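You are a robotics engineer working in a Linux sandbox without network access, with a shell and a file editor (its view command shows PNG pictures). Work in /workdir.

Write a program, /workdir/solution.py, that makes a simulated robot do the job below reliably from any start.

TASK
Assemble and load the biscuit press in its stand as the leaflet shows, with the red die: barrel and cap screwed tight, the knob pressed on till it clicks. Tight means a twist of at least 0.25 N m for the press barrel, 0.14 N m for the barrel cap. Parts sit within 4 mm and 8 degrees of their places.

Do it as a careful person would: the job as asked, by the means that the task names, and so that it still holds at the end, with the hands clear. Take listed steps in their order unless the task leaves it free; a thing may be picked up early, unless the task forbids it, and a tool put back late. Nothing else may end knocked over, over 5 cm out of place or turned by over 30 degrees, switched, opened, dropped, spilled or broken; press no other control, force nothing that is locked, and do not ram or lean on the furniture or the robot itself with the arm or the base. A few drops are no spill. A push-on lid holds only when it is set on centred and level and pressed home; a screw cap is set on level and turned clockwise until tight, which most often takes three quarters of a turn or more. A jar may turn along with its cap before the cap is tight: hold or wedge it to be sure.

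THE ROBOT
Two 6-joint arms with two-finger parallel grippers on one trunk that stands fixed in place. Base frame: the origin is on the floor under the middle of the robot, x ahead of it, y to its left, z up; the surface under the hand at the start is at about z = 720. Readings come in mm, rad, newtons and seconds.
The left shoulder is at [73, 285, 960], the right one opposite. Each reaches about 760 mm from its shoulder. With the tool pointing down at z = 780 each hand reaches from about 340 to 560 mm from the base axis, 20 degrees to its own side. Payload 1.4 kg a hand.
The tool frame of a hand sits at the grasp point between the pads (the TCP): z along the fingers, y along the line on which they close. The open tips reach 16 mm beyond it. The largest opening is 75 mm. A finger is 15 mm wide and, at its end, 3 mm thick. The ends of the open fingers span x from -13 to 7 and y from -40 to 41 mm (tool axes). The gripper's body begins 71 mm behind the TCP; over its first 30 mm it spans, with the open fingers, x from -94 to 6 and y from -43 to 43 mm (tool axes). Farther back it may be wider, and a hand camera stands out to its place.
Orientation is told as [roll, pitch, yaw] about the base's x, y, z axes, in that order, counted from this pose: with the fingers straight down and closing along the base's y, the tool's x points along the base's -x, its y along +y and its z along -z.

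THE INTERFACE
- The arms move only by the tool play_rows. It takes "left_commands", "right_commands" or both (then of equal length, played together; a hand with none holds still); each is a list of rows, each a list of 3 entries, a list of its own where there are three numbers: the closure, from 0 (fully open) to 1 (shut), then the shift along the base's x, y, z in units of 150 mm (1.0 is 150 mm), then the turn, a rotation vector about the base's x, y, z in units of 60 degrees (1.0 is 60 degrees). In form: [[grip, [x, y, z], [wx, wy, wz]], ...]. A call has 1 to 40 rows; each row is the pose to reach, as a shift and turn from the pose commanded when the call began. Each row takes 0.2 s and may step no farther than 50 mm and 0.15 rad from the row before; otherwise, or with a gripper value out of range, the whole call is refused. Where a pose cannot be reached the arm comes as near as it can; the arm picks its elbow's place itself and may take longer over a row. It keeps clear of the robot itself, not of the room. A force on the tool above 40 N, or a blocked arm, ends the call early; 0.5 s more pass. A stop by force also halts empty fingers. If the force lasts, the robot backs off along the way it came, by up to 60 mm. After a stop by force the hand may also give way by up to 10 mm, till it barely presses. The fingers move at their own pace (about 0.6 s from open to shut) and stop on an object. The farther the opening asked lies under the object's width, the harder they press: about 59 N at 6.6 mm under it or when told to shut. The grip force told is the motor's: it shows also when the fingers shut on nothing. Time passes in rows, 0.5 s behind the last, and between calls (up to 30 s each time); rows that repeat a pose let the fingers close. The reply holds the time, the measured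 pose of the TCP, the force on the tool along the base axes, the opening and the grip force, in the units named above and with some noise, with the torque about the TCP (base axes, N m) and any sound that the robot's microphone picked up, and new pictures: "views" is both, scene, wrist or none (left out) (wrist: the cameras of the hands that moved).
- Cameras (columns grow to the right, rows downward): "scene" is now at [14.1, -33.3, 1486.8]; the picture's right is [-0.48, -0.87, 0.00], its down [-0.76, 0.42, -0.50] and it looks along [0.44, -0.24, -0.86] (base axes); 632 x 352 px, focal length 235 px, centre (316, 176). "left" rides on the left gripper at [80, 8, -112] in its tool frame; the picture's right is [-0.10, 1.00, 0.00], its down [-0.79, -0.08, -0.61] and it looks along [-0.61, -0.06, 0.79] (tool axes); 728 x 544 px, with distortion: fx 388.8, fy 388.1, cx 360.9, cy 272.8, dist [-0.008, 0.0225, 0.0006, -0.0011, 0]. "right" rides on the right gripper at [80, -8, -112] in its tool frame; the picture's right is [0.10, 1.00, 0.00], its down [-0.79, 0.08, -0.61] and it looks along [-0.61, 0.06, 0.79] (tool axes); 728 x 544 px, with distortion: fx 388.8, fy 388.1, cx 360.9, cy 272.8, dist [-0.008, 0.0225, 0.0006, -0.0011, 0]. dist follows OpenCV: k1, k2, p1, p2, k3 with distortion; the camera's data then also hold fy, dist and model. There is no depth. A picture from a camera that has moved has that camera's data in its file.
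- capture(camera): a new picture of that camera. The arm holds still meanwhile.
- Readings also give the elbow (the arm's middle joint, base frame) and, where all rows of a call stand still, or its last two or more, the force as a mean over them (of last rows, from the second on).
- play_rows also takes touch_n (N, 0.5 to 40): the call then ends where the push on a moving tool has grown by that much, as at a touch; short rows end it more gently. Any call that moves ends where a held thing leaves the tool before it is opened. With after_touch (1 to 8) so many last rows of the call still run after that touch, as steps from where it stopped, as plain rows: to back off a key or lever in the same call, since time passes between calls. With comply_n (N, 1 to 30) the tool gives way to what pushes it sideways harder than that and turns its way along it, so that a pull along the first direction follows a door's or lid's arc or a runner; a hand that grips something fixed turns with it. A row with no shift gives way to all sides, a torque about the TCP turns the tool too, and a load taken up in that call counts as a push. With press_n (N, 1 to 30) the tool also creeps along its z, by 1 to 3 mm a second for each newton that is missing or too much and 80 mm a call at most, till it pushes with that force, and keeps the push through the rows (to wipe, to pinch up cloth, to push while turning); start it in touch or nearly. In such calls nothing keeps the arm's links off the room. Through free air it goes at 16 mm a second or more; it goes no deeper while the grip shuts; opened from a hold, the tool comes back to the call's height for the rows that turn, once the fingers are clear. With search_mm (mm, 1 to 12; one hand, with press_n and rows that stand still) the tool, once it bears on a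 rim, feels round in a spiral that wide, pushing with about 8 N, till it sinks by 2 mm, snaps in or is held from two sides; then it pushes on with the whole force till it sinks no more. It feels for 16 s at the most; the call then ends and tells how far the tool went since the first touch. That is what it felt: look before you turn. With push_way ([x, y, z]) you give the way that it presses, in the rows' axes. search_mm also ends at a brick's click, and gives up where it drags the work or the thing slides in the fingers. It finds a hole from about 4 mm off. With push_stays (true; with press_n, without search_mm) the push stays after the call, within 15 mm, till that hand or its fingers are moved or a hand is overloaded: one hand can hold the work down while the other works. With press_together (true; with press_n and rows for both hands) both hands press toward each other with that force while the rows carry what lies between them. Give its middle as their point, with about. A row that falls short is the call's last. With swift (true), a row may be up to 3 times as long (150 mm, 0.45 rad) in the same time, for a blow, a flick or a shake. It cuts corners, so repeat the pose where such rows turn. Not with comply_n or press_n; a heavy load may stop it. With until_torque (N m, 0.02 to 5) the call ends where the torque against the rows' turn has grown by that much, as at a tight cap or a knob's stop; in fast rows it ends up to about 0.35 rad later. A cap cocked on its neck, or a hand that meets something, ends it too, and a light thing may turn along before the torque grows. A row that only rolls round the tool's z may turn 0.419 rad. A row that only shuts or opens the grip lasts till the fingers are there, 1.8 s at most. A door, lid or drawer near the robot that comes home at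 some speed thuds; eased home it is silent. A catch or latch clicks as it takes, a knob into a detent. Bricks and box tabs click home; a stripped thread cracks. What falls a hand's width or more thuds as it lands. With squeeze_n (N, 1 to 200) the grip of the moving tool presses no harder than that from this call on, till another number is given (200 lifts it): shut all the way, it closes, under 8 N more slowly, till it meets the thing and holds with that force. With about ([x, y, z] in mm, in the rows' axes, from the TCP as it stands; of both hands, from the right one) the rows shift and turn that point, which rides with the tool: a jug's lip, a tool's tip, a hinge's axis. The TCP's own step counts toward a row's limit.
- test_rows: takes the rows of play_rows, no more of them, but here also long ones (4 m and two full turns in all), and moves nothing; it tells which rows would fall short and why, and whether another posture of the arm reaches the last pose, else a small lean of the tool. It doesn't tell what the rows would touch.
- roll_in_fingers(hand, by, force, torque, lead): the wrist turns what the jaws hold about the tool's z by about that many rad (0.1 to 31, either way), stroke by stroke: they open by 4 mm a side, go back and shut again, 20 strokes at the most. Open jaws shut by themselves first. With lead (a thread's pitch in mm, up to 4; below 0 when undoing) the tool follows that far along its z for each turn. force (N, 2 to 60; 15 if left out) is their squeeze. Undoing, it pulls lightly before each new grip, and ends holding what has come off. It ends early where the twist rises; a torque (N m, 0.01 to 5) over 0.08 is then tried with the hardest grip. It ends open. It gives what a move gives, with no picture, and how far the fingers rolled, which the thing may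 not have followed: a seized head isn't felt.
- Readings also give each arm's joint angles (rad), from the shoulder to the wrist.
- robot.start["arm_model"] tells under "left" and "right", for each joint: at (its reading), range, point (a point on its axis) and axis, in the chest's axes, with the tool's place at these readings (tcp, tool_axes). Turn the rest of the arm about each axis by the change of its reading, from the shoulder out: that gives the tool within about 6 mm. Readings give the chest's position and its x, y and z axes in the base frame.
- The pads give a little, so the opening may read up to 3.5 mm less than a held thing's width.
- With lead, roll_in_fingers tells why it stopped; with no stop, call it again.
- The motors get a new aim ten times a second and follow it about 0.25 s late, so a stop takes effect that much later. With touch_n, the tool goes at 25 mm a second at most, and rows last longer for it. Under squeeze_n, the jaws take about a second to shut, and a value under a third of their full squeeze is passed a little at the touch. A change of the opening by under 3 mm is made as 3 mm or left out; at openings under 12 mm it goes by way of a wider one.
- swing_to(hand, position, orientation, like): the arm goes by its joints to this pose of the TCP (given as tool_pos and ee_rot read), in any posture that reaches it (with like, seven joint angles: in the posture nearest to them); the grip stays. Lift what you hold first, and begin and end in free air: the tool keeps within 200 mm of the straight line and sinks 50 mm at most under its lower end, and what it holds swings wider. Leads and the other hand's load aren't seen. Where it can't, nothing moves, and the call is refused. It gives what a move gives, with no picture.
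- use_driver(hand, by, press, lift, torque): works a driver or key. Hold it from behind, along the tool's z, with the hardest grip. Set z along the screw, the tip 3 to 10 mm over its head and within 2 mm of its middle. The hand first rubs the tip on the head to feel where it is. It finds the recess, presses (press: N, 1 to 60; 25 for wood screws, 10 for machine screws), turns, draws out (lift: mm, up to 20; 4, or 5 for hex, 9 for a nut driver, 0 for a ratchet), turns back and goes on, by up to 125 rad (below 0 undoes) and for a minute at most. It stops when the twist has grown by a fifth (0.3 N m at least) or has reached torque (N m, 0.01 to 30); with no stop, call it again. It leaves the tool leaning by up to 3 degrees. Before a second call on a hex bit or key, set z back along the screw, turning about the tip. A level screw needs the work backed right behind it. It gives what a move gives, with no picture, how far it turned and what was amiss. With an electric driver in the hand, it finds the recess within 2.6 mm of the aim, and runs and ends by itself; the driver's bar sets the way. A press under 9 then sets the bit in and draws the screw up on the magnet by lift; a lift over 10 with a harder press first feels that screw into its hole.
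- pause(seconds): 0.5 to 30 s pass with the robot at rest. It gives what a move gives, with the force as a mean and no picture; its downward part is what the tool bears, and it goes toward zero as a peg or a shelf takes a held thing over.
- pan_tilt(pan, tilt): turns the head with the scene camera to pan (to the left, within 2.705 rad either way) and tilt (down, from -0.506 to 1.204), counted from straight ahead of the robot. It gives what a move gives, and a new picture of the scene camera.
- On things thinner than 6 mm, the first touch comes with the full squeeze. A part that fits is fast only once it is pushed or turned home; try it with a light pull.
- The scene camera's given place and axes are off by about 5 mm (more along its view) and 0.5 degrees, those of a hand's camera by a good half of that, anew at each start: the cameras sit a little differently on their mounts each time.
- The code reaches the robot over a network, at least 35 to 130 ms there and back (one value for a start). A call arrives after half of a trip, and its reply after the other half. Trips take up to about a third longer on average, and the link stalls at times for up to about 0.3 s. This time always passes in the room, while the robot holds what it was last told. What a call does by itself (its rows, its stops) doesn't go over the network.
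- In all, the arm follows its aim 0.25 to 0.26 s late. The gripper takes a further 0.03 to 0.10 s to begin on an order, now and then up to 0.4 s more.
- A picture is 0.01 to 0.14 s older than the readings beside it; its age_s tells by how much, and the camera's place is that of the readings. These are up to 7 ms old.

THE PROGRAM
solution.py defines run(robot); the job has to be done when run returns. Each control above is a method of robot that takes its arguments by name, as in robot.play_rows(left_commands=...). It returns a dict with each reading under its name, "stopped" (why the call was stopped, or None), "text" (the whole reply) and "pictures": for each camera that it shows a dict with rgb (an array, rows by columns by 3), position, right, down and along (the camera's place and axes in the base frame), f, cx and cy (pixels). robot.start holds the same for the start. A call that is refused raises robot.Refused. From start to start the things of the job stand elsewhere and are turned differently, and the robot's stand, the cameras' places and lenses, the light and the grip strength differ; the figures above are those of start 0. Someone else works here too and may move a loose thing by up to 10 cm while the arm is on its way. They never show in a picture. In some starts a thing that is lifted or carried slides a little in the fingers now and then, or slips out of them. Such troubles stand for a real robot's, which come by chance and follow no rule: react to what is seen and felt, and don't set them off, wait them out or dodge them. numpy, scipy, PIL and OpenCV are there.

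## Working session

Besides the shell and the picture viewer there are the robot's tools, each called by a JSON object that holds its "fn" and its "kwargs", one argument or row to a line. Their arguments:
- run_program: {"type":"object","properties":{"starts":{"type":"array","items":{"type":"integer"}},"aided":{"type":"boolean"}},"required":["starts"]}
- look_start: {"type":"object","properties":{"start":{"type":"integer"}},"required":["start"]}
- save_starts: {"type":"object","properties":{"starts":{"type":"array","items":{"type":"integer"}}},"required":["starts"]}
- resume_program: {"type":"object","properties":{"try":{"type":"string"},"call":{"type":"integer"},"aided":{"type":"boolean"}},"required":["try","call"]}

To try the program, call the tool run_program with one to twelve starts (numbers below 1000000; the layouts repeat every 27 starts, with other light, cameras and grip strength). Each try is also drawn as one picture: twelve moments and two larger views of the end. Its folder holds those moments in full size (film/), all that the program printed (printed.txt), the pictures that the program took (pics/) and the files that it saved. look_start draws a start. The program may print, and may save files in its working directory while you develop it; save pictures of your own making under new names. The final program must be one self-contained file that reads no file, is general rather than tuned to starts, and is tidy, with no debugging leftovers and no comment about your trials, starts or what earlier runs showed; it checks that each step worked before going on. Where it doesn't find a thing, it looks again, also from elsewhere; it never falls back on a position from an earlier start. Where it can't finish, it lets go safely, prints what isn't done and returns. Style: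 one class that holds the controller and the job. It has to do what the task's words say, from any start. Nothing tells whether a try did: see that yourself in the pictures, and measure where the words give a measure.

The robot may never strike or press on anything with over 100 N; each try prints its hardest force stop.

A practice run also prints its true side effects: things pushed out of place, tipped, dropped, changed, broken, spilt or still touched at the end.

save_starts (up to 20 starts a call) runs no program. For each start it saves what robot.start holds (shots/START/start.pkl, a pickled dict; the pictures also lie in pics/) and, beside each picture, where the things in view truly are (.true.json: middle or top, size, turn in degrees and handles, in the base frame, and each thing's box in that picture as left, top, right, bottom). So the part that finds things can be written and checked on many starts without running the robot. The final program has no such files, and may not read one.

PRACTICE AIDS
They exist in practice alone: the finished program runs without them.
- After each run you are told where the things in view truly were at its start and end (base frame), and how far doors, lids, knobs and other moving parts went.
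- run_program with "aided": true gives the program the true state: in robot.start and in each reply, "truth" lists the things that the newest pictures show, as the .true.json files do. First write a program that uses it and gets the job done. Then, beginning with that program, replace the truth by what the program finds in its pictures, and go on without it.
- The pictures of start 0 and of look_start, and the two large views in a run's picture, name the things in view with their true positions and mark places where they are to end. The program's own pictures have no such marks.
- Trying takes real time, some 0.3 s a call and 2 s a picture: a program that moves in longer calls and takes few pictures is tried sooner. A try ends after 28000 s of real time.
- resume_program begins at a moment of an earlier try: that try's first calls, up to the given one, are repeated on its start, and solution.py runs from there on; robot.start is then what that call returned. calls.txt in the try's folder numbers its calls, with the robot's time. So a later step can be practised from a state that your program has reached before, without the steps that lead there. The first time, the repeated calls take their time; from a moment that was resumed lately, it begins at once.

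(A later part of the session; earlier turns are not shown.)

```bash
cd /workdir; cat dev/src/8_job.py dev/src/9_run.py
```

```text
    # ------------------------------------------------------------ handling

    def confirm(self, view, name, doubt):
        """Whether the newest picture shows a thing where it is believed to be, or within this further doubt."""
        if name in view.seen and not shows(view, name):
            self.loosen(name, doubt)
            if not self.measure(view, name) or not shows(view, name):
                self.loosen(name, -doubt)
        return shows(view, name)

    def inspect(self, hand, name):
        """Take a picture and measure how a part lies in the fingers."""
        self.loosen(name, grip_doubt(self.frames[name], 1.0, 2.0))
        view = self.look(hand)
        self.confirm(view, name, grip_doubt(self.frames[name], 5, 12))
        return view

    def pick(self, name, plan):
        """Take a part as planned; False if it turns out to be elsewhere or is missed."""
        hand, part = plan.hand, JOB[name]
        grasp = inv(self.world(name)) @ plan.frame @ plan.grasp
        self.park(other_hand(hand))
        self.opening[hand] = open_width(name)
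        planned = self.world(name) @ grasp
        self.travel(hand, planned @ slide(Z, -BACK_OFF))
        for back in (22, 0, None):
            view = self.look(hand)
            if not self.confirm(view, name, self.resting_doubt(name, self.frames[name], 5, 6)):
                self.lost.add(name)
                return False
            goal = self.world(name) @ grasp
            if self.mistaken(view, name) or norm(twist(inv(planned) @ goal) * (1, 1, 1, 60, 60, 60)) > 14:
                self.lift(hand, HOVER)
                return False
            if back is not None:
                self.glide(hand, goal @ slide(Z, -back), 12, touch_n=15)
        self.settle(hand, goal, PAD, 1.2, 3)
        if not self.clasp(hand, name, part.squeeze):
            self.let_go(hand, name)
            return False
        self.take(hand, name, inv(self.world(hand)) @ goal @ inv(plan.grasp))
        return True

    def clasp(self, hand, name, squeeze):
        """Shut the fingers; tells whether they have met something as wide as the part."""
        width = self.grip(hand, 0, squeeze_n=squeeze)
        return JOB[name].width - 8 < width < JOB[name].width + 6

    def take(self, hand, name, frame):
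        """Note a part as gripped at this pose in the tool, and lift it clear."""
        height = HOVER if self.parents[name] == "board" else JOB[name].entries[0] + 10 - self.height(name)
        axis = frame[:3, 2] * (1, 0, 1) / norm(frame[::2, 2])
        frame = pose(PAD) @ pose(turn=np.cross(frame[:3, 2], axis)) @ pose(-PAD) @ frame
        frame[1, 3] = 0
        self.believe(name, frame, grip_doubt(frame, 1.2, 2.0), hand)
        self.lift(hand, height)
        self.inspect(hand, name)

    def release(self, hand, name):
        """Stop pushing and open the fingers."""
        self.droop[hand] = np.zeros(6)
        self.glide(hand, self.world(hand))
        self.grip(hand, open_width(name))

    def let_go(self, hand, name, parent="board"):
        """Leave a part where it is and draw the hand away."""
        if self.held(hand):
            self.attach(name, parent, spread(1.5, 1.5))
        self.release(hand, name)
        self.lift(hand, BACK_OFF)

    def set_down(self, hand, name, spots):
        """Put a held part down at the best of these poses."""
        options = [spot @ spin(Z, turn) for spot in spots
                   for turn in (GRASP_TURNS if spot[2, 2] > 0.9 and name != "ring" else np.arange(-4, 5) * 3 * DEG)]
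        tools = np.array(options) @ inv(self.frames[name])
        cost = sum(self.strain(hand, slide(Z, height) @ tools, open_width(name), 16, [name]) for height in (4, 25))
        if not np.isfinite(cost.min()):
            if len(spots) > 1:
                raise RuntimeError(f"there is no room to put the {name} down")
            return self.set_down(hand, name, self.rest_poses(name))
        spot = options[cost.argmin()]
        self.travel(hand, slide(Z, 20) @ spot @ inv(self.frames[name]))
        self.inspect(hand, name)
        self.settle(hand, slide(Z, 5) @ spot @ inv(self.frames[name]), self.frames[name][:3, 3], 1.5, 3)
        self.glide(hand, slide(Z, -3) @ spot @ inv(self.frames[name]), 3)
        self.let_go(hand, name)
        self.loosen(name, self.resting_doubt(name, self.frames[name], 2, 3))
        self.look(hand)

    # ------------------------------------------------------------ fitting

    def height(self, name):
        """Height of a part's foot over the foot of its base."""
        return self.world(name)[2, 3] - self.world(JOB[name].base)[2, 3]

    def aligned(self, name, height, turn):
        """The tool pose that holds a part upright over its base."""
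        return self.seat(name, height) @ spin(Z, turn) @ inv(self.frames[name])

    def in_place(self, name):
        """Whether a part lies centred, level and deep enough in the press."""
        part, height = JOB[name], self.height(name)
        centre = carry(inv(self.seat(name, height)) @ self.world(name), MODELS[name].centre[None])[0]
        return (self.parents[name] == "stand" and norm(centre[:2]) < 3.5 and lean(self.world(name)) < 6 * DEG
                and height < part.rest + 3 and (name != "knob" or self.clicked))

    def stand_moved(self, view):
        """Whether a picture that should show the stand shows neither it nor anything in it."""
        self.confirm(view, "stand", spread((3, 3, 0), (0, 0, 3)))
        fits = [fit for name, fit in view.seen.items() if "stand" in (name, self.parents.get(name))]
        return bool(fits) and not any(fit.good for fit in fits)

    def enter(self, hand, name, turn, entry):
        """Centre a part just over an opening and let it in, lifting it again while it meets the rim."""
        part, trim = JOB[name], np.zeros(3)
        depth = min(5, entry - self.release_height(name) + 1)
        for offset in PECKS:
            self.settle(hand, pose(offset) @ self.aligned(name, entry + 4, turn), self.frames[name][:3, 3], 0.6)
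            goal = pose(offset + trim) @ self.aligned(name, entry - depth, turn)
            self.glide(hand, goal, 2)
            if name == "plunger":
                self.bear(hand, goal, 3.0)
            if self.height(name) < entry - 0.45 * depth:
                return True
            trim -= 0.6 * ((self.world(name) - self.seat(name, 0))[:3, 3] - offset) * (1, 1, 0)
            self.glide(hand, self.aligned(name, entry + 4, turn), 3)
            self.inspect(hand, name)
        return False

    def release_height(self, name):
        """How deep a held part is lowered; one that is left to drop goes as deep as the fingertips allow."""
        part = JOB[name]
        if name not in DROPPED:
            return part.release
        tips = np.insert(TIP_CORNERS + PAD[::2], 1, 0, 1)
        return part.release + part.tip - carry(inv(self.frames[name]), tips)[:, 2].min()

    def insert(self, hand, name):
        """Put a held part into the press; False if it has to be put down and taken anew."""
        part = JOB[name]
        turns = np.array([0, np.pi]) if name == "ring" else GRASP_TURNS
        cost = self.seat_costs(hand, name, spin(Z, turns) @ inv(self.frames[name]))
        if not np.isfinite(cost.min()):
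            return False
        turn = turns[cost.argmin()]
        self.travel(hand, self.aligned(name, part.entries[0] + HOVER, turn))
        above = self.inspect(hand, name)
        if self.stand_moved(above):
            self.lost.add("stand")
            return True
        self.settle(hand, self.aligned(name, part.entries[0] + 7, turn), self.frames[name][:3, 3], 1.0, 2)
        if not shows(self.inspect(hand, name), name) and not shows(above, name):
            self.lift(hand, HOVER)
            return False
        for entry in part.entries:
            if not self.enter(hand, name, turn, entry):
                self.lift(hand, part.entries[0] + HOVER - self.height(name))
                return False
        goal = self.aligned(name, self.release_height(name), turn)
        self.glide(hand, goal, 3)
        if name == "plunger":
            self.push_in(hand, name, goal)
        if name == "knob":
            self.click_on(hand, name, turn)
        self.let_go(hand, name, "stand")
        self.check_seat(hand, name, part.rest, turn)
        return True

    def push_in(self, hand, name, goal):
        """Push the plunger against its friction until it meets the dough."""
        for force in np.arange(1.5, 14, 1.5):
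            if self.height(name) > JOB[name].seat + 0.5:
                self.bear(hand, goal, force)

    def click_on(self, hand, name, turn):
        """Press the knob ever harder until it clicks, then bring it back to the height of the loaded press."""
        level = self.world(JOB[name].base)[2, 3] + JOB[name].seat
        self.sounds.clear()
        for force in np.arange(6, 37, 3):
            self.bear(hand, self.aligned(name, self.height(name), turn), force)
            self.clicked = bool(self.sounds)
            if self.clicked:
                break
        goal = self.aligned(name, JOB[name].seat, turn)
        self.bear(hand, goal)
        for force in np.arange(1.5, 8, 1.5):
            if self.world(name)[2, 3] < level - 1:
                self.bear(hand, goal, -force)

    def check_seat(self, hand, name, height, turn=0.0):
        """Look for a part that has been let go in the press; it counts as lost unless it shows there.
        The dough may drop out of sight: it must not show where it was let go."""
        self.loosen("stand", spread((0.5, 0.5, 0), (0, 0, 0.5)))
        if name == "dough" and shows(self.look(hand), name):
            return
        for roll in (None, 0.6, -0.6):
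            expected = inv(self.world("stand")) @ self.seat(name, height) @ spin(Z, turn)
            self.believe(name, expected, spread((0.6, 0.6, 1.5), (0.5, 0.5, 1)), "stand")
            if name == "dough":
                return
            view = self.look(hand) if roll is None else self.look_at(hand, self.world(name)[:3, 3], 260, roll)
            if view and self.confirm(view, name, spread((1.5, 1.5, 6), 6)):
                return
        self.lost.add(name)

    def screw(self, name):
        """Turn a part down its thread, stroke by stroke; True once it is tight at the bottom."""
        part, (hand, stroke) = JOB[name], self.plan_stroke(name)
        # The motors measure a twist well only while the wrist is not bent sideways.
        straight = stroke[abs(self.aim(hand, self.seat(name, part.seat) @ stroke[:-3])[:, 4]).argmin()]
        self.park(other_hand(hand))
        self.opening[hand] = open_width(name)
        self.travel(hand, self.seat(name, self.height(name) + HOVER) @ stroke[0])
        snug = False
        for _ in range(int(8 * 2 * np.pi / STROKE_STEP / len(stroke))):
            if self.stand_moved(self.look(hand)):
                self.lost.add("stand")
                return False
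            axis, hold = self.seat(name, self.height(name)), straight if snug else stroke[0]
            self.glide(hand, axis @ hold, 6)
            self.settle(hand, axis @ hold, PAD, 0.8, 3)
            if not self.clasp(hand, name, 60 if snug else 9):
                break
            stopped = self.tighten(hand, name) if snug else self.wind(hand, axis, stroke)
            turned = bearing(inv(axis) @ self.world(hand) @ inv(hold))
            self.frames[name] = self.frames[name] @ slide(Z, -PITCH * turned / (2 * np.pi))
            self.loosen(name, spread((0.1, 0.1, 0.5), 0.1))
            self.loosen("stand", spread((0.5, 0.5, 0), (0, 0, 1)))
            self.release(hand, name)
            if snug and stopped:
                self.lift(hand, BACK_OFF)
                self.check_seat(hand, name, self.height(name))
                return self.in_place(name) and self.height(name) < (part.rest + part.seat) / 2
            snug = not snug and (stopped or self.height(name) < part.seat + 0.5)
            back = bearing(inv(axis) @ self.world(hand) @ inv(stroke[0])) - snug * bearing(straight @ inv(stroke[0]))
            turns = spin(Z, np.linspace(-back, 0, 12))
            self.follow(hand, self.aim(hand, axis @ turns @ (straight if snug else stroke[0])), 0.8)
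        self.let_go(hand, name)
        return False

    def wind(self, hand, axis, stroke):
        """Take a lightly gripped part through one stroke; True if it resists on the way."""
        angles = np.arange(2 * len(stroke) - 1) * STROKE_STEP / 2
        sink = np.minimum(3, angles / DEG) + PITCH * angles / (2 * np.pi)
        tools = axis @ slide(Z, -sink) @ spin(Z, -angles) @ stroke[0]
        return bool(self.steer(hand, tools, until_torque=0.2)["stopped"])

    def tighten(self, hand, name):
        """Twist a part with a set torque while pressing the stand down; True once it yields no more."""
        start, turned = self.world(hand), 0.0
        for _ in range(10):
            reply = self.bear(hand, None, 12.0, TIGHT[name] + 0.25)
            before, turned = turned, bearing(self.world(hand) @ inv(start))
            if turned - before < 0.4 * DEG and reply[hand + "_moment"][2] > TIGHT[name] + 0.15:
                return True
            if turned > 15 * DEG:
                break
        return False

    # ------------------------------------------------------------ the job

    def recover(self, trouble):
        """After a stop: free the hands, and count what has left the fingers as lost."""
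        self.note(self.robot.pause(seconds=1.5))
        for hand in list(self.adrift):
            load = self.held(hand)
            if load and ("left the tool" in trouble or self.reply[hand + "_gripper_width"] < JOB[load].width - 8):
                self.attach(load, "board", spread(1, 1))
                self.lost.add(load)
            if not self.held(hand):
                self.grip(hand, max(self.opening[hand], min(75, self.reply[hand + "_gripper_width"] + 25)))
            self.lift(hand, BACK_OFF)

    def advance(self, name):
        """Take the next step that brings a part to its place; True once it is there and fast."""
        for thing in ("stand", name):
            if thing not in self.things():
                self.locate(thing)
        hand = self.parents[name]
        if hand in SIDE:
            if not self.insert(hand, name):
                self.set_down(hand, name, self.rest_poses(name))
        elif self.in_place(name):
            return name not in TIGHT or self.screw(name)
        else:
            plan = self.plan(name)
            if self.pick(name, plan) and plan.spot is not None:
                self.set_down(plan.hand, name, [plan.spot])
        return False

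    def persist(self, step, *args):
        """Repeat a step until it reports success, recovering from stops on the way."""
        trouble = None
        for _ in range(ATTEMPTS):
            try:
                if trouble:
                    self.recover(trouble)
                trouble = None
                if step(*args):
                    return
            except InterruptedError as stop:
                trouble = str(stop)
        raise RuntimeError(trouble or "it failed at every attempt")

    def withdraw(self):
        """Put down what the hands still hold and take them away."""
        for hand in SIDE:
            if load := self.held(hand):
                self.set_down(hand, load, self.rest_poses(load))
            self.park(hand)
        return True

    def run(self):
        to_do = list(JOB)
        try:
            self.persist(self.survey)
            while to_do:
                self.persist(self.advance, to_do[0])
                to_do.pop(0)
        except (RuntimeError, self.robot.Refused) as trouble:
            print(f"Not fitted: {', '.join(to_do)} ({trouble}).")
        try:
            self.persist(self.withdraw)
        except (RuntimeError, self.robot.Refused) as trouble:
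            print(f"The hands could not be taken clear ({trouble}).")

def run(robot):
    BiscuitPress(robot).run()
```

```bash
cd /workdir; cat dev/src/1_*.py dev/src/2_*.py
```

```text
"""Assemble and load the biscuit press: ring, red die, barrel, dough, plunger, cap, knob.

Every picture is matched against edge models of the parts. One Kalman filter holds the poses
of the parts together with the errors of both arms and of the cameras, so the robot calibrates
itself while it works. Grasps and paths are planned against the filter's world. Lengths are in
mm, angles in rad; a pose is a 4 x 4 matrix, and most helpers also take stacks of poses.
"""
from itertools import product
from types import SimpleNamespace as Record

import cv2
import numpy as np
from numpy.linalg import inv, norm, solve
from scipy.spatial import ConvexHull
from scipy.spatial.transform import Rotation

cv2.setNumThreads(1)

DEG = np.pi / 180
X, Y, Z = np.eye(3)


# ---------------------------------------------------------------- poses

def pose(shift=(0, 0, 0), turn=(0, 0, 0)):
    """The pose with this shift and rotation vector."""
    shift, turn = np.broadcast_arrays(np.asarray(shift, float), np.asarray(turn, float))
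    out = np.zeros(shift.shape[:-1] + (4, 4))
    matrices = Rotation.from_rotvec(turn.reshape(-1, 3).copy()).as_matrix()
    out[..., :3, :3] = matrices.reshape(shift.shape + (3,))
    out[..., :3, 3] = shift
    out[..., 3, 3] = 1
    return out


def spin(axis, angle):
    return pose(turn=np.multiply.outer(angle, axis))


def slide(axis, length):
    return pose(np.multiply.outer(length, axis))


def nudge(step):
    """The pose of a six-vector: shift, then rotation vector."""
    return pose(step[..., :3], step[..., 3:])


def twist(frame):
    """The six-vector of a pose; undoes nudge."""
    return np.concatenate([frame[..., :3, 3], Rotation.from_matrix(frame[..., :3, :3]).as_rotvec()], -1)


def carry(frame, points):
    """Points of a frame, expressed in its parent."""
    return points @ frame[..., :3, :3].swapaxes(-1, -2) + frame[..., None, :3, 3]


def adjoint(frame):
    """Matrix that expresses a small motion of a frame in its parent's coordinates."""
    out = np.zeros((6, 6))
    out[:3, :3] = out[3:, 3:] = frame[:3, :3]
    out[:3, 3:] = np.cross(frame[:3, 3], frame[:3, :3].T).T
    return out


def spread(shift, turn):
    """Covariance of a pose from standard deviations in mm and degrees."""
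    return np.diag(np.r_[np.ones(3) * shift, np.ones(3) * turn * DEG] ** 2)


def lean(frame):
    """Angle between a frame's z axis and the vertical."""
    return np.arccos(np.clip(frame[..., 2, 2], -1, 1))


def bearing(frame):
    """How far a frame is turned clockwise about the z axis, from -1 rad on."""
    return (np.arctan2(frame[0, 1], frame[0, 0]) + 1) % (2 * np.pi) - 1


def in_steps(start, tools):
    """The poses of a path, with more put in wherever a step would be too long for one row."""
    path = [start]
    for tool in tools:
        move = twist(inv(path[-1]) @ tool)
        count = int(max(norm(move[:3]) / 46, norm(move[3:]) / 0.145)) + 1
        path.extend(path[-1] @ nudge(np.outer(np.arange(1, count + 1) / count, move)))
    return np.array(path[1:])


# ---------------------------------------------------------------- arms

SIDE = {"left": 1, "right": -1}
FINGERS_DOWN = spin(Y, np.pi)
JOINT_OFFSETS = [(0, 0, 0), (20, 0, 0), (0, 0, 264), (245, 0, 60), (0, 0, -74), (0, 0, 0)]
JOINT_AXES = np.array([Z, Y, Y, Y, X, Z])
JOINT_ZEROS = np.array([0, 0, -np.pi / 2, -np.pi / 2, 0, 0])
JOINT_MIN = np.array([-2.0, -1.535, 0.35, -1.535, -1.535, -2.059])
JOINT_MAX = np.array([2.0, 2.059, 3.054, 1.535, 1.535, 2.059])
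JOINT_FLEX = np.array([0, 0.04, 0.02, 0.45, 1.0, 0]) * DEG     # per N m of load
JOINT_GIVE = 1 / np.array([80, 80, 80, 10, 10, 10])             # of the motors, per N m
JOINT_FRICTION = np.array([0.17, 0.42, 0.28, 0.33, 0.22, 0.19]) * DEG     # how far a joint trails its aim
SHOULDER_PLAY = 0.12 * DEG
TOOL = pose((-44, 0, -166.3)) @ FINGERS_DOWN
LINK_MASSES = [(1, (0, 0, 132), 1.5), (2, (122, 0, 30), 1.0), (3, (0, 0, -37), 0.8),
               (5, (0, 0, -41), 0.7), (5, (-124, 0, -55), 0.1)]    # joint, centre, kg


def shoulder(hand):
    return np.array([60, 300.0 * SIDE[hand], 960])


def joint_frames(hand, joints, errors=None):
    """Poses of the six joints after their turns; errors are extra poses ahead of each joint."""
    frame, frames = pose(shoulder(hand)), []
    for j in range(6):
        frame = frame @ pose(JOINT_OFFSETS[j])
        if errors is not None:
            frame = frame @ errors[j]
        frame = frame @ spin(JOINT_AXES[j], joints[..., j] + JOINT_ZEROS[j])
        frames.append(frame)
    return frames


def forward(hand, joints):
    """Tool pose of the ideal arm, as the robot reads and is commanded."""
    return joint_frames(hand, joints)[-1] @ TOOL


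def backward(hand, tool):
    """Joint angles of the ideal arm for a tool pose; out of reach, the elbow leaves its range."""
    flange = tool @ inv(TOOL)
    wrist = flange[..., :3, 3] - shoulder(hand)
    swing = np.arctan2(wrist[..., 1], wrist[..., 0])
    rest = spin(Z, -swing) @ flange
    pitch = np.arctan2(rest[..., 0, 2], rest[..., 2, 2])
    out = np.hypot(wrist[..., 0], wrist[..., 1]) - 20 + 74 * np.sin(pitch)
    up = wrist[..., 2] + 74 * np.cos(pitch)
    upper, fore = 264, np.hypot(245, 60)
    bend = np.arccos(np.clip((out**2 + up**2 - upper**2 - fore**2) / (2 * upper * fore), -1, 1))
    lift = np.arctan2(out, up) - np.arctan2(fore * np.sin(bend), upper + fore * np.cos(bend))
    elbow = bend + np.arctan2(60, 245)
    return np.stack([swing, lift, elbow, pitch + np.pi - lift - elbow,
                     np.arcsin(np.clip(-rest[..., 1, 2], -1, 1)),
                     np.arctan2(rest[..., 1, 0], rest[..., 1, 1])], -1)


def joint_room(joints):
    """Angle left to the nearest joint limit."""
    return np.minimum(joints - JOINT_MIN, JOINT_MAX - joints).min(-1)


def stretch(joints):
    """From 0 to 1 as the elbow straightens; near full reach the readings are far less true."""
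    return np.clip((0.95 - joints[..., 2]) / 0.6, 0, 1)


def jacobian(hand, joints, point):
    """Per joint: how its turn moves a point of the tool (m) and turns the tool."""
    frames = np.array(joint_frames(hand, joints))
    axes = (frames[:, :3, :3] @ JOINT_AXES[:, :, None])[:, :, 0]
    return np.c_[np.cross(axes, point - frames[:, :3, 3]) / 1000, axes]


def sag(hand, joints):
    """How far the arm's own weight bends each joint beyond its reading."""
    frames, torque = joint_frames(hand, joints), np.zeros(np.shape(joints))
    for link, centre, mass in LINK_MASSES:
        centre = frames[link][..., :3, :] @ (*centre, 1)
        for j in range(1, link + 1):
            arm, axis = centre - frames[j][..., :3, 3], frames[j][..., :3, :3] @ JOINT_AXES[j]
            torque[..., j] += 9.81e-3 * mass * (arm[..., 0] * axis[..., 1] - arm[..., 1] * axis[..., 0])
    return torque * JOINT_FLEX


def finger_hulls(width):
    """Corner points of the convex pieces of the gripper, in the tool frame."""
    tip = [(5.5, 0, 16), (5.9, 2.6, 16.3), (-8.2, 0, 15), (-8.2, 2.6, 15)]
    middle = [(6, 0, -11.5), (6.1, 7.4, -11.5), (-31, 0, -11.5), (-31, 4, -11.5)]
    root = [(6.4, 0, -50), (6.4, 23.2, -50), (-64, 0, -50), (-64, 20, -50)]
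    plate = list(product((-94, 9), (-3, 25), (-72, -60)))
    pieces = [(np.array(piece, float) + (0, width / 2, 0)) * (1, side, 1)
              for piece in (tip + middle, middle + root, root + plate) for side in (1, -1)]
    return pieces + [np.array(list(product((-94, 9), (-44, 44), (-101, -60))), float)]


def hand_balls(width):
    """Balls (x, y, z, radius) that fill the gripper, its camera and the wrist."""
    finger = [(3.7, 1.5, 14.5, 1.7), (-1.5, 1.5, 14.2, 1.7), (-6.6, 1.5, 13.5, 1.7)]
    for z, thick, back in ((8, 4, -14), (0, 5.4, -21), (-11, 7.4, -31), (-23, 12, -41),
                           (-36, 17, -52), (-52, 23, -68)):
        finger += [(x, thick / 2, z, thick / 2) for x in np.linspace(6 - thick / 2, back + thick / 2, 4)]
    finger += [(x, y, -68, 7) for x in np.linspace(-88, 3, 6) for y in (2, 18)]
    finger = np.array(finger) + (0, width / 2, 0, 0)
    body = [(x, y, -80, 16) for x in np.linspace(-80, -8, 4) for y in (-29, 0, 29)]
    body += [(-44, 0, -120, 42), (-44, 0, -166, 42), (20, 0, -125, 22), (50, 0, -130, 22), (87, 0, -120, 33)]
    return np.vstack([finger, finger * (1, -1, 1, 1), body])


def forearm(frames):
    """Centres of balls along the forearm and the wrist."""
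    elbow, wrist = frames[2][..., None, :3, 3], frames[3][..., None, :3, 3]
    return wrist + np.linspace(0, 1, 5)[:, None] * (elbow - wrist)


def other_hand(hand):
    return "left" if hand == "right" else "right"


def between(route, *counts):
    """Postures along the legs of a route, so many on each leg."""
    counts = np.broadcast_to(counts, len(route) - 1)
    return np.vstack([np.linspace(a, b, n, endpoint=False) for a, b, n in zip(route, route[1:], counts)] + [route[-1]])


# ---------------------------------------------------------------- models

BOARD_TOP, TABLE_TOP = 730.0, 720.0
BOARD_HALF = np.array([360.0, 140.0])


def outline(corners, z):
    """The sides of a level polygon as line segments."""
    return [((*a, z), (*b, z)) for a, b in zip(corners, np.roll(corners, -1, 0))]


def rectangle(x0, x1, y0, y1):
    return [(x0, y0), (x1, y0), (x1, y1), (x0, y1)]


def prism(corners, z0, z1):
    return [(*corner, z) for corner in corners for z in (z0, z1)]


def rings(*circles, count=8):
    """Points on level circles (radius, z) round the z axis."""
    angles = np.arange(count) * 2 * np.pi / count
    return np.vstack([np.c_[r * np.cos(angles), r * np.sin(angles), np.full(count, z)] for r, z in circles])


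def along(lines, step):
    """Points and tangents spaced along line segments."""
    points, tangents = [np.zeros((0, 3))], [np.zeros((0, 3))]
    for a, b in np.array(lines, float):
        count = max(1, int(norm(b - a) / step))
        points.append(a + np.outer((np.arange(count) + 0.5) / count, b - a))
        tangents.append(np.tile((b - a) / norm(b - a), (count, 1)))
    return np.vstack(points), np.vstack(tangents)


def model(circles=(), lines=(), walls=(), tubes=(), hulls=(), tints=(), step=2.0, rests=(0,), side=90, lookalikes=()):
    """A thing in its own frame (z up from its foot).

    circles (r, z), lines (a, b) and the sides of walls (r, z0, z1) show as edges in a picture;
    tubes (inner r, outer r, z0, z1) and convex hulls are its solid; tints pair a colour with
    points that show it. Its axis may lean by any of its rests (degrees, the usual one first), and
    leans by side when it lies. Moved by one of its lookalikes, it shows nearly the same edges.
    """
    points, tangents = along(lines, step)
    for r, z in circles:
        circle = rings((r, z), count=int(2 * np.pi * r / step))
        points, tangents = np.vstack([points, circle]), np.vstack([tangents, np.cross(Z, circle) / r])
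    skin = [rings((r, z0), (r, (z0 + z1) / 2), (r, z1), count=12) for _, r, z0, z1 in tubes]
    skin = np.vstack(skin + [np.array(hull, float) for hull in hulls] or [points])
    planes = [np.unique(ConvexHull(hull).equations.round(5), axis=0) for hull in hulls]
    centre = (skin.min(0) + skin.max(0)) / 2
    return Record(points=points, tangents=tangents, walls=walls, tubes=tubes, planes=planes, tints=tints,
                  skin=skin, centre=centre, size=norm(skin - centre, axis=1).max(), rests=rests, side=side,
                  lookalikes=np.reshape(lookalikes, (-1, 4, 4)))


def board_model():
    top = rectangle(-359.6, 359.6, -139.6, 139.6)
    inner, outer = (along(outline(rectangle(-360 - d, 360 + d, -140 - d, 140 + d), 0), 50)[0] for d in (-14, 12))
    return model(lines=outline(top, -0.9), hulls=[prism(top, -10, -0.9)], step=6,
                 tints=[("pale", inner), ("dim", outer)])


def stand_model():
    base = rectangle(-74.15, 74.15, -54.4, 54.4)
    block = np.array([(47.8, 4.9), (47.8, 33.7), (10, 33.7), (34.6, 4.9)])
    blocks = [block * signs for signs in product((1, -1), repeat=2)]
    lines = outline(base, 0.5) + outline(base, 15.5)
    lines += [side for corners in blocks for z in (16.55, 28) for side in outline(corners, z)]
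    return model(lines=lines, hulls=[prism(base, 0, 15.5)] + [prism(b, 16.55, 28) for b in blocks], step=3,
                 tints=[("dim", np.array(list(product((-65, -30, 30, 65), (-45, -18, 18, 45), (15,)))))])


def ring_model():
    wings = [rectangle(side * 28.5, side * 43.6, -3.7, 3.7) for side in (1, -1)]
    lines = [side for wing in wings for z in (0.3, 15.8) for side in outline(wing, z)[:3]]
    lines += [((*corner, 0.3), (*corner, 15.8)) for wing in wings for corner in wing[1:3]]
    return model(circles=[(28.62, 24.3), (26.33, 24.3), (28.7, 0.3), (18, 5), (25.4, 5)], lines=2 * lines,
                 walls=[(29, 1, 23)], tubes=[(26.3, 28.6, 0.3, 24.3), (18, 28, 0.3, 5)],
                 hulls=[prism(wing, 0.3, 15.8) for wing in wings],
                 tints=[("steel", rings((27, 12), (20, 3)))], rests=(0, 90, 180),
                 lookalikes=spin(Z, np.arange(15, 180, 15) * DEG))


def die_model(colour):
    return model(circles=[(23.93, 7.9), (23.68, 0.75)], walls=[(24, 2, 6)], tubes=[(0, 23.7, 0, 7.9)],
                 tints=[(colour, rings((20, 6), (4, 8)))])


MODELS = {
    "board": board_model(),
    "stand": stand_model(),
    "green die": die_model("green"),
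    "yellow die": die_model("yellow"),
    "die": die_model("red"),
    "knob": model(circles=[(17.5, 25.8), (17.7, 16.2), (11.5, 0.3)], walls=[(17.8, 17, 24), (11.7, 1, 14)],
                  tubes=[(0, 17.5, 16.2, 25.8), (0, 11.5, 0, 16.2), (0, 10, 25.8, 28.5)],
                  tints=[("red", rings((14, 21), (7, 8)))], rests=(0, 70, 90, 180), side=70),
    "dough": model(circles=[(18.6, 69.6), (19.4, 1.2)], walls=[(20, 3, 67)], tubes=[(0, 18.6, 0, 69.6), (0, 19.9, 4, 66)],
                   tints=[("yellow", rings((14, 8), (14, 35), (12, 67), count=6))], rests=(0, 90)),
    "cap": model(circles=[(28.9, 18.7), (28.7, 0.2), (6.9, 19)], walls=[(28.9, 2, 17)],
                 tubes=[(0, 28.7, 0.2, 18.7)], tints=[("dark", rings((24, 5), (20, 15)))], rests=(0, 90, 180)),
    "barrel": model(circles=[(24.47, 0), (24.47, 99.7), (21.5, 0), (21.5, 99.7), (26.8, 44.9), (26.8, 74.9)],
                    walls=[(24.6, 3, 43), (24.6, 77, 97), (27, 47, 73)],
                    tubes=[(21.5, 24.47, 0, 99.7), (21.5, 26.8, 44.9, 74.9)],
                    tints=[("dark", rings((27, 53), (27, 61), (27, 69), count=18)[np.arange(54) % 18 < 2])], rests=(90, 0, 180),
                    lookalikes=pose(np.outer((100, 120), Z), np.pi * X)),
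    "ring": ring_model(),
    "plunger": model(circles=[(20.26, 12.1), (20.5, 0.3), (3, 66.3)], walls=[(20.7, 1, 11), (4.9, 14, 62)],
                     tubes=[(0, 20.26, 0.3, 12.1), (0, 4.9, 12.1, 63), (0, 3, 63, 66.3)],
                     tints=[("steel", rings((16, 8), (1, 45)))], rests=(0, 106), side=106),
}

# The counters behind and to the right of the work table, and what stands on them, in the board's frame.
SURROUNDINGS = model(hulls=[prism(rectangle(-900, 900, 235, 900), -300, 145),
                            prism(rectangle(-900, 900, 285, 900), 0, 420),
                            prism(rectangle(390, 900, -120, 900), -300, 145),
                            prism(rectangle(460, 900, -120, 900), 0, 220)])

# The robot's own table and, round the z axis, the foot of an arm.
TRUNK = model(hulls=[prism(rectangle(-200, 165, -445, 445), 760, 866)])
ARM_FOOT = model(tubes=[(0, 62, -100, 52)], circles=[(62, 0)])


def squeezed(shape, axis, width):
    """A soft, round shape that is pressed to this width along an axis of its frame."""
    factor = width / (2 * shape.walls[0][0])
    press = np.eye(3) - (1 - factor) * np.outer(axis, axis)
    return Record(**{**vars(shape), "points": shape.points @ press, "tangents": shape.tangents @ press,
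                     "walls": np.array(shape.walls) * (factor, 1, 1),
                     "tubes": np.array(shape.tubes) * (1, factor, 1, 1)})


def finger_model(width):
    """The fingers' edges as their own camera sees them."""
    chains = np.array([[(5.9, 2.6, 16.3), (6.1, 7.4, -11.5), (6.35, 23.2, -50)],
                       [(5, 0, 15.9), (-8.2, 0, 14.8), (-44, 1.6, -28.4)]]) + (0, width / 2, 0)
    return model(lines=[chain[i:i + 2] * (1, side, 1) for chain in chains for i in (0, 1) for side in (1, -1)])


def distance(shape, points):
    """Lower bound of the distance from points (in the shape's frame) to its solid; negative inside."""
    out = np.full(points.shape[:-1], np.inf)
    radius, z = np.hypot(points[..., 0], points[..., 1]), points[..., 2]
    for _, outer, z0, z1 in shape.tubes:
        out = np.minimum(out, np.maximum(radius - outer, np.maximum(z0 - z, z - z1)))
    for planes in shape.planes:
        out = np.minimum(out, (points @ planes[:, :3].T + planes[:, 3]).max(-1))
    return out


def hidden(shape, points, eye, skin=0.25):
    """Which of the points the shape hides from the eye; all in the shape's frame."""
    rays, out = eye - points, np.zeros(len(points), bool)
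    a = (rays[:, :2] ** 2).sum(1) + 1e-12
    b, c = (points[:, :2] * rays[:, :2]).sum(1), (points[:, :2] ** 2).sum(1)
    with np.errstate(all="ignore"):
        for inner, outer, z0, z1 in shape.tubes:
            ends = (np.array([[z0 + skin], [z1 - skin]]) - points[:, 2]) / rays[:, 2]
            first, last = np.maximum(ends.min(0), 0), np.minimum(ends.max(0), 1)
            t = np.array([first, last, np.clip(-b / a, first, last)])
            radius = np.sqrt(a * t * t + 2 * b * t + c)
            out |= (first < last) & (radius[2] < outer - skin) & (radius.max(0) > inner + skin * (inner > 0))
        for planes in shape.planes:
            rate = rays @ planes[:, :3].T
            t = -(points @ planes[:, :3].T + planes[:, 3] + skin) / rate
            out |= np.where(rate < 0, t, 0).max(1).clip(0) < np.where(rate >= 0, t, 1).min(1).clip(None, 1)
    return out
```

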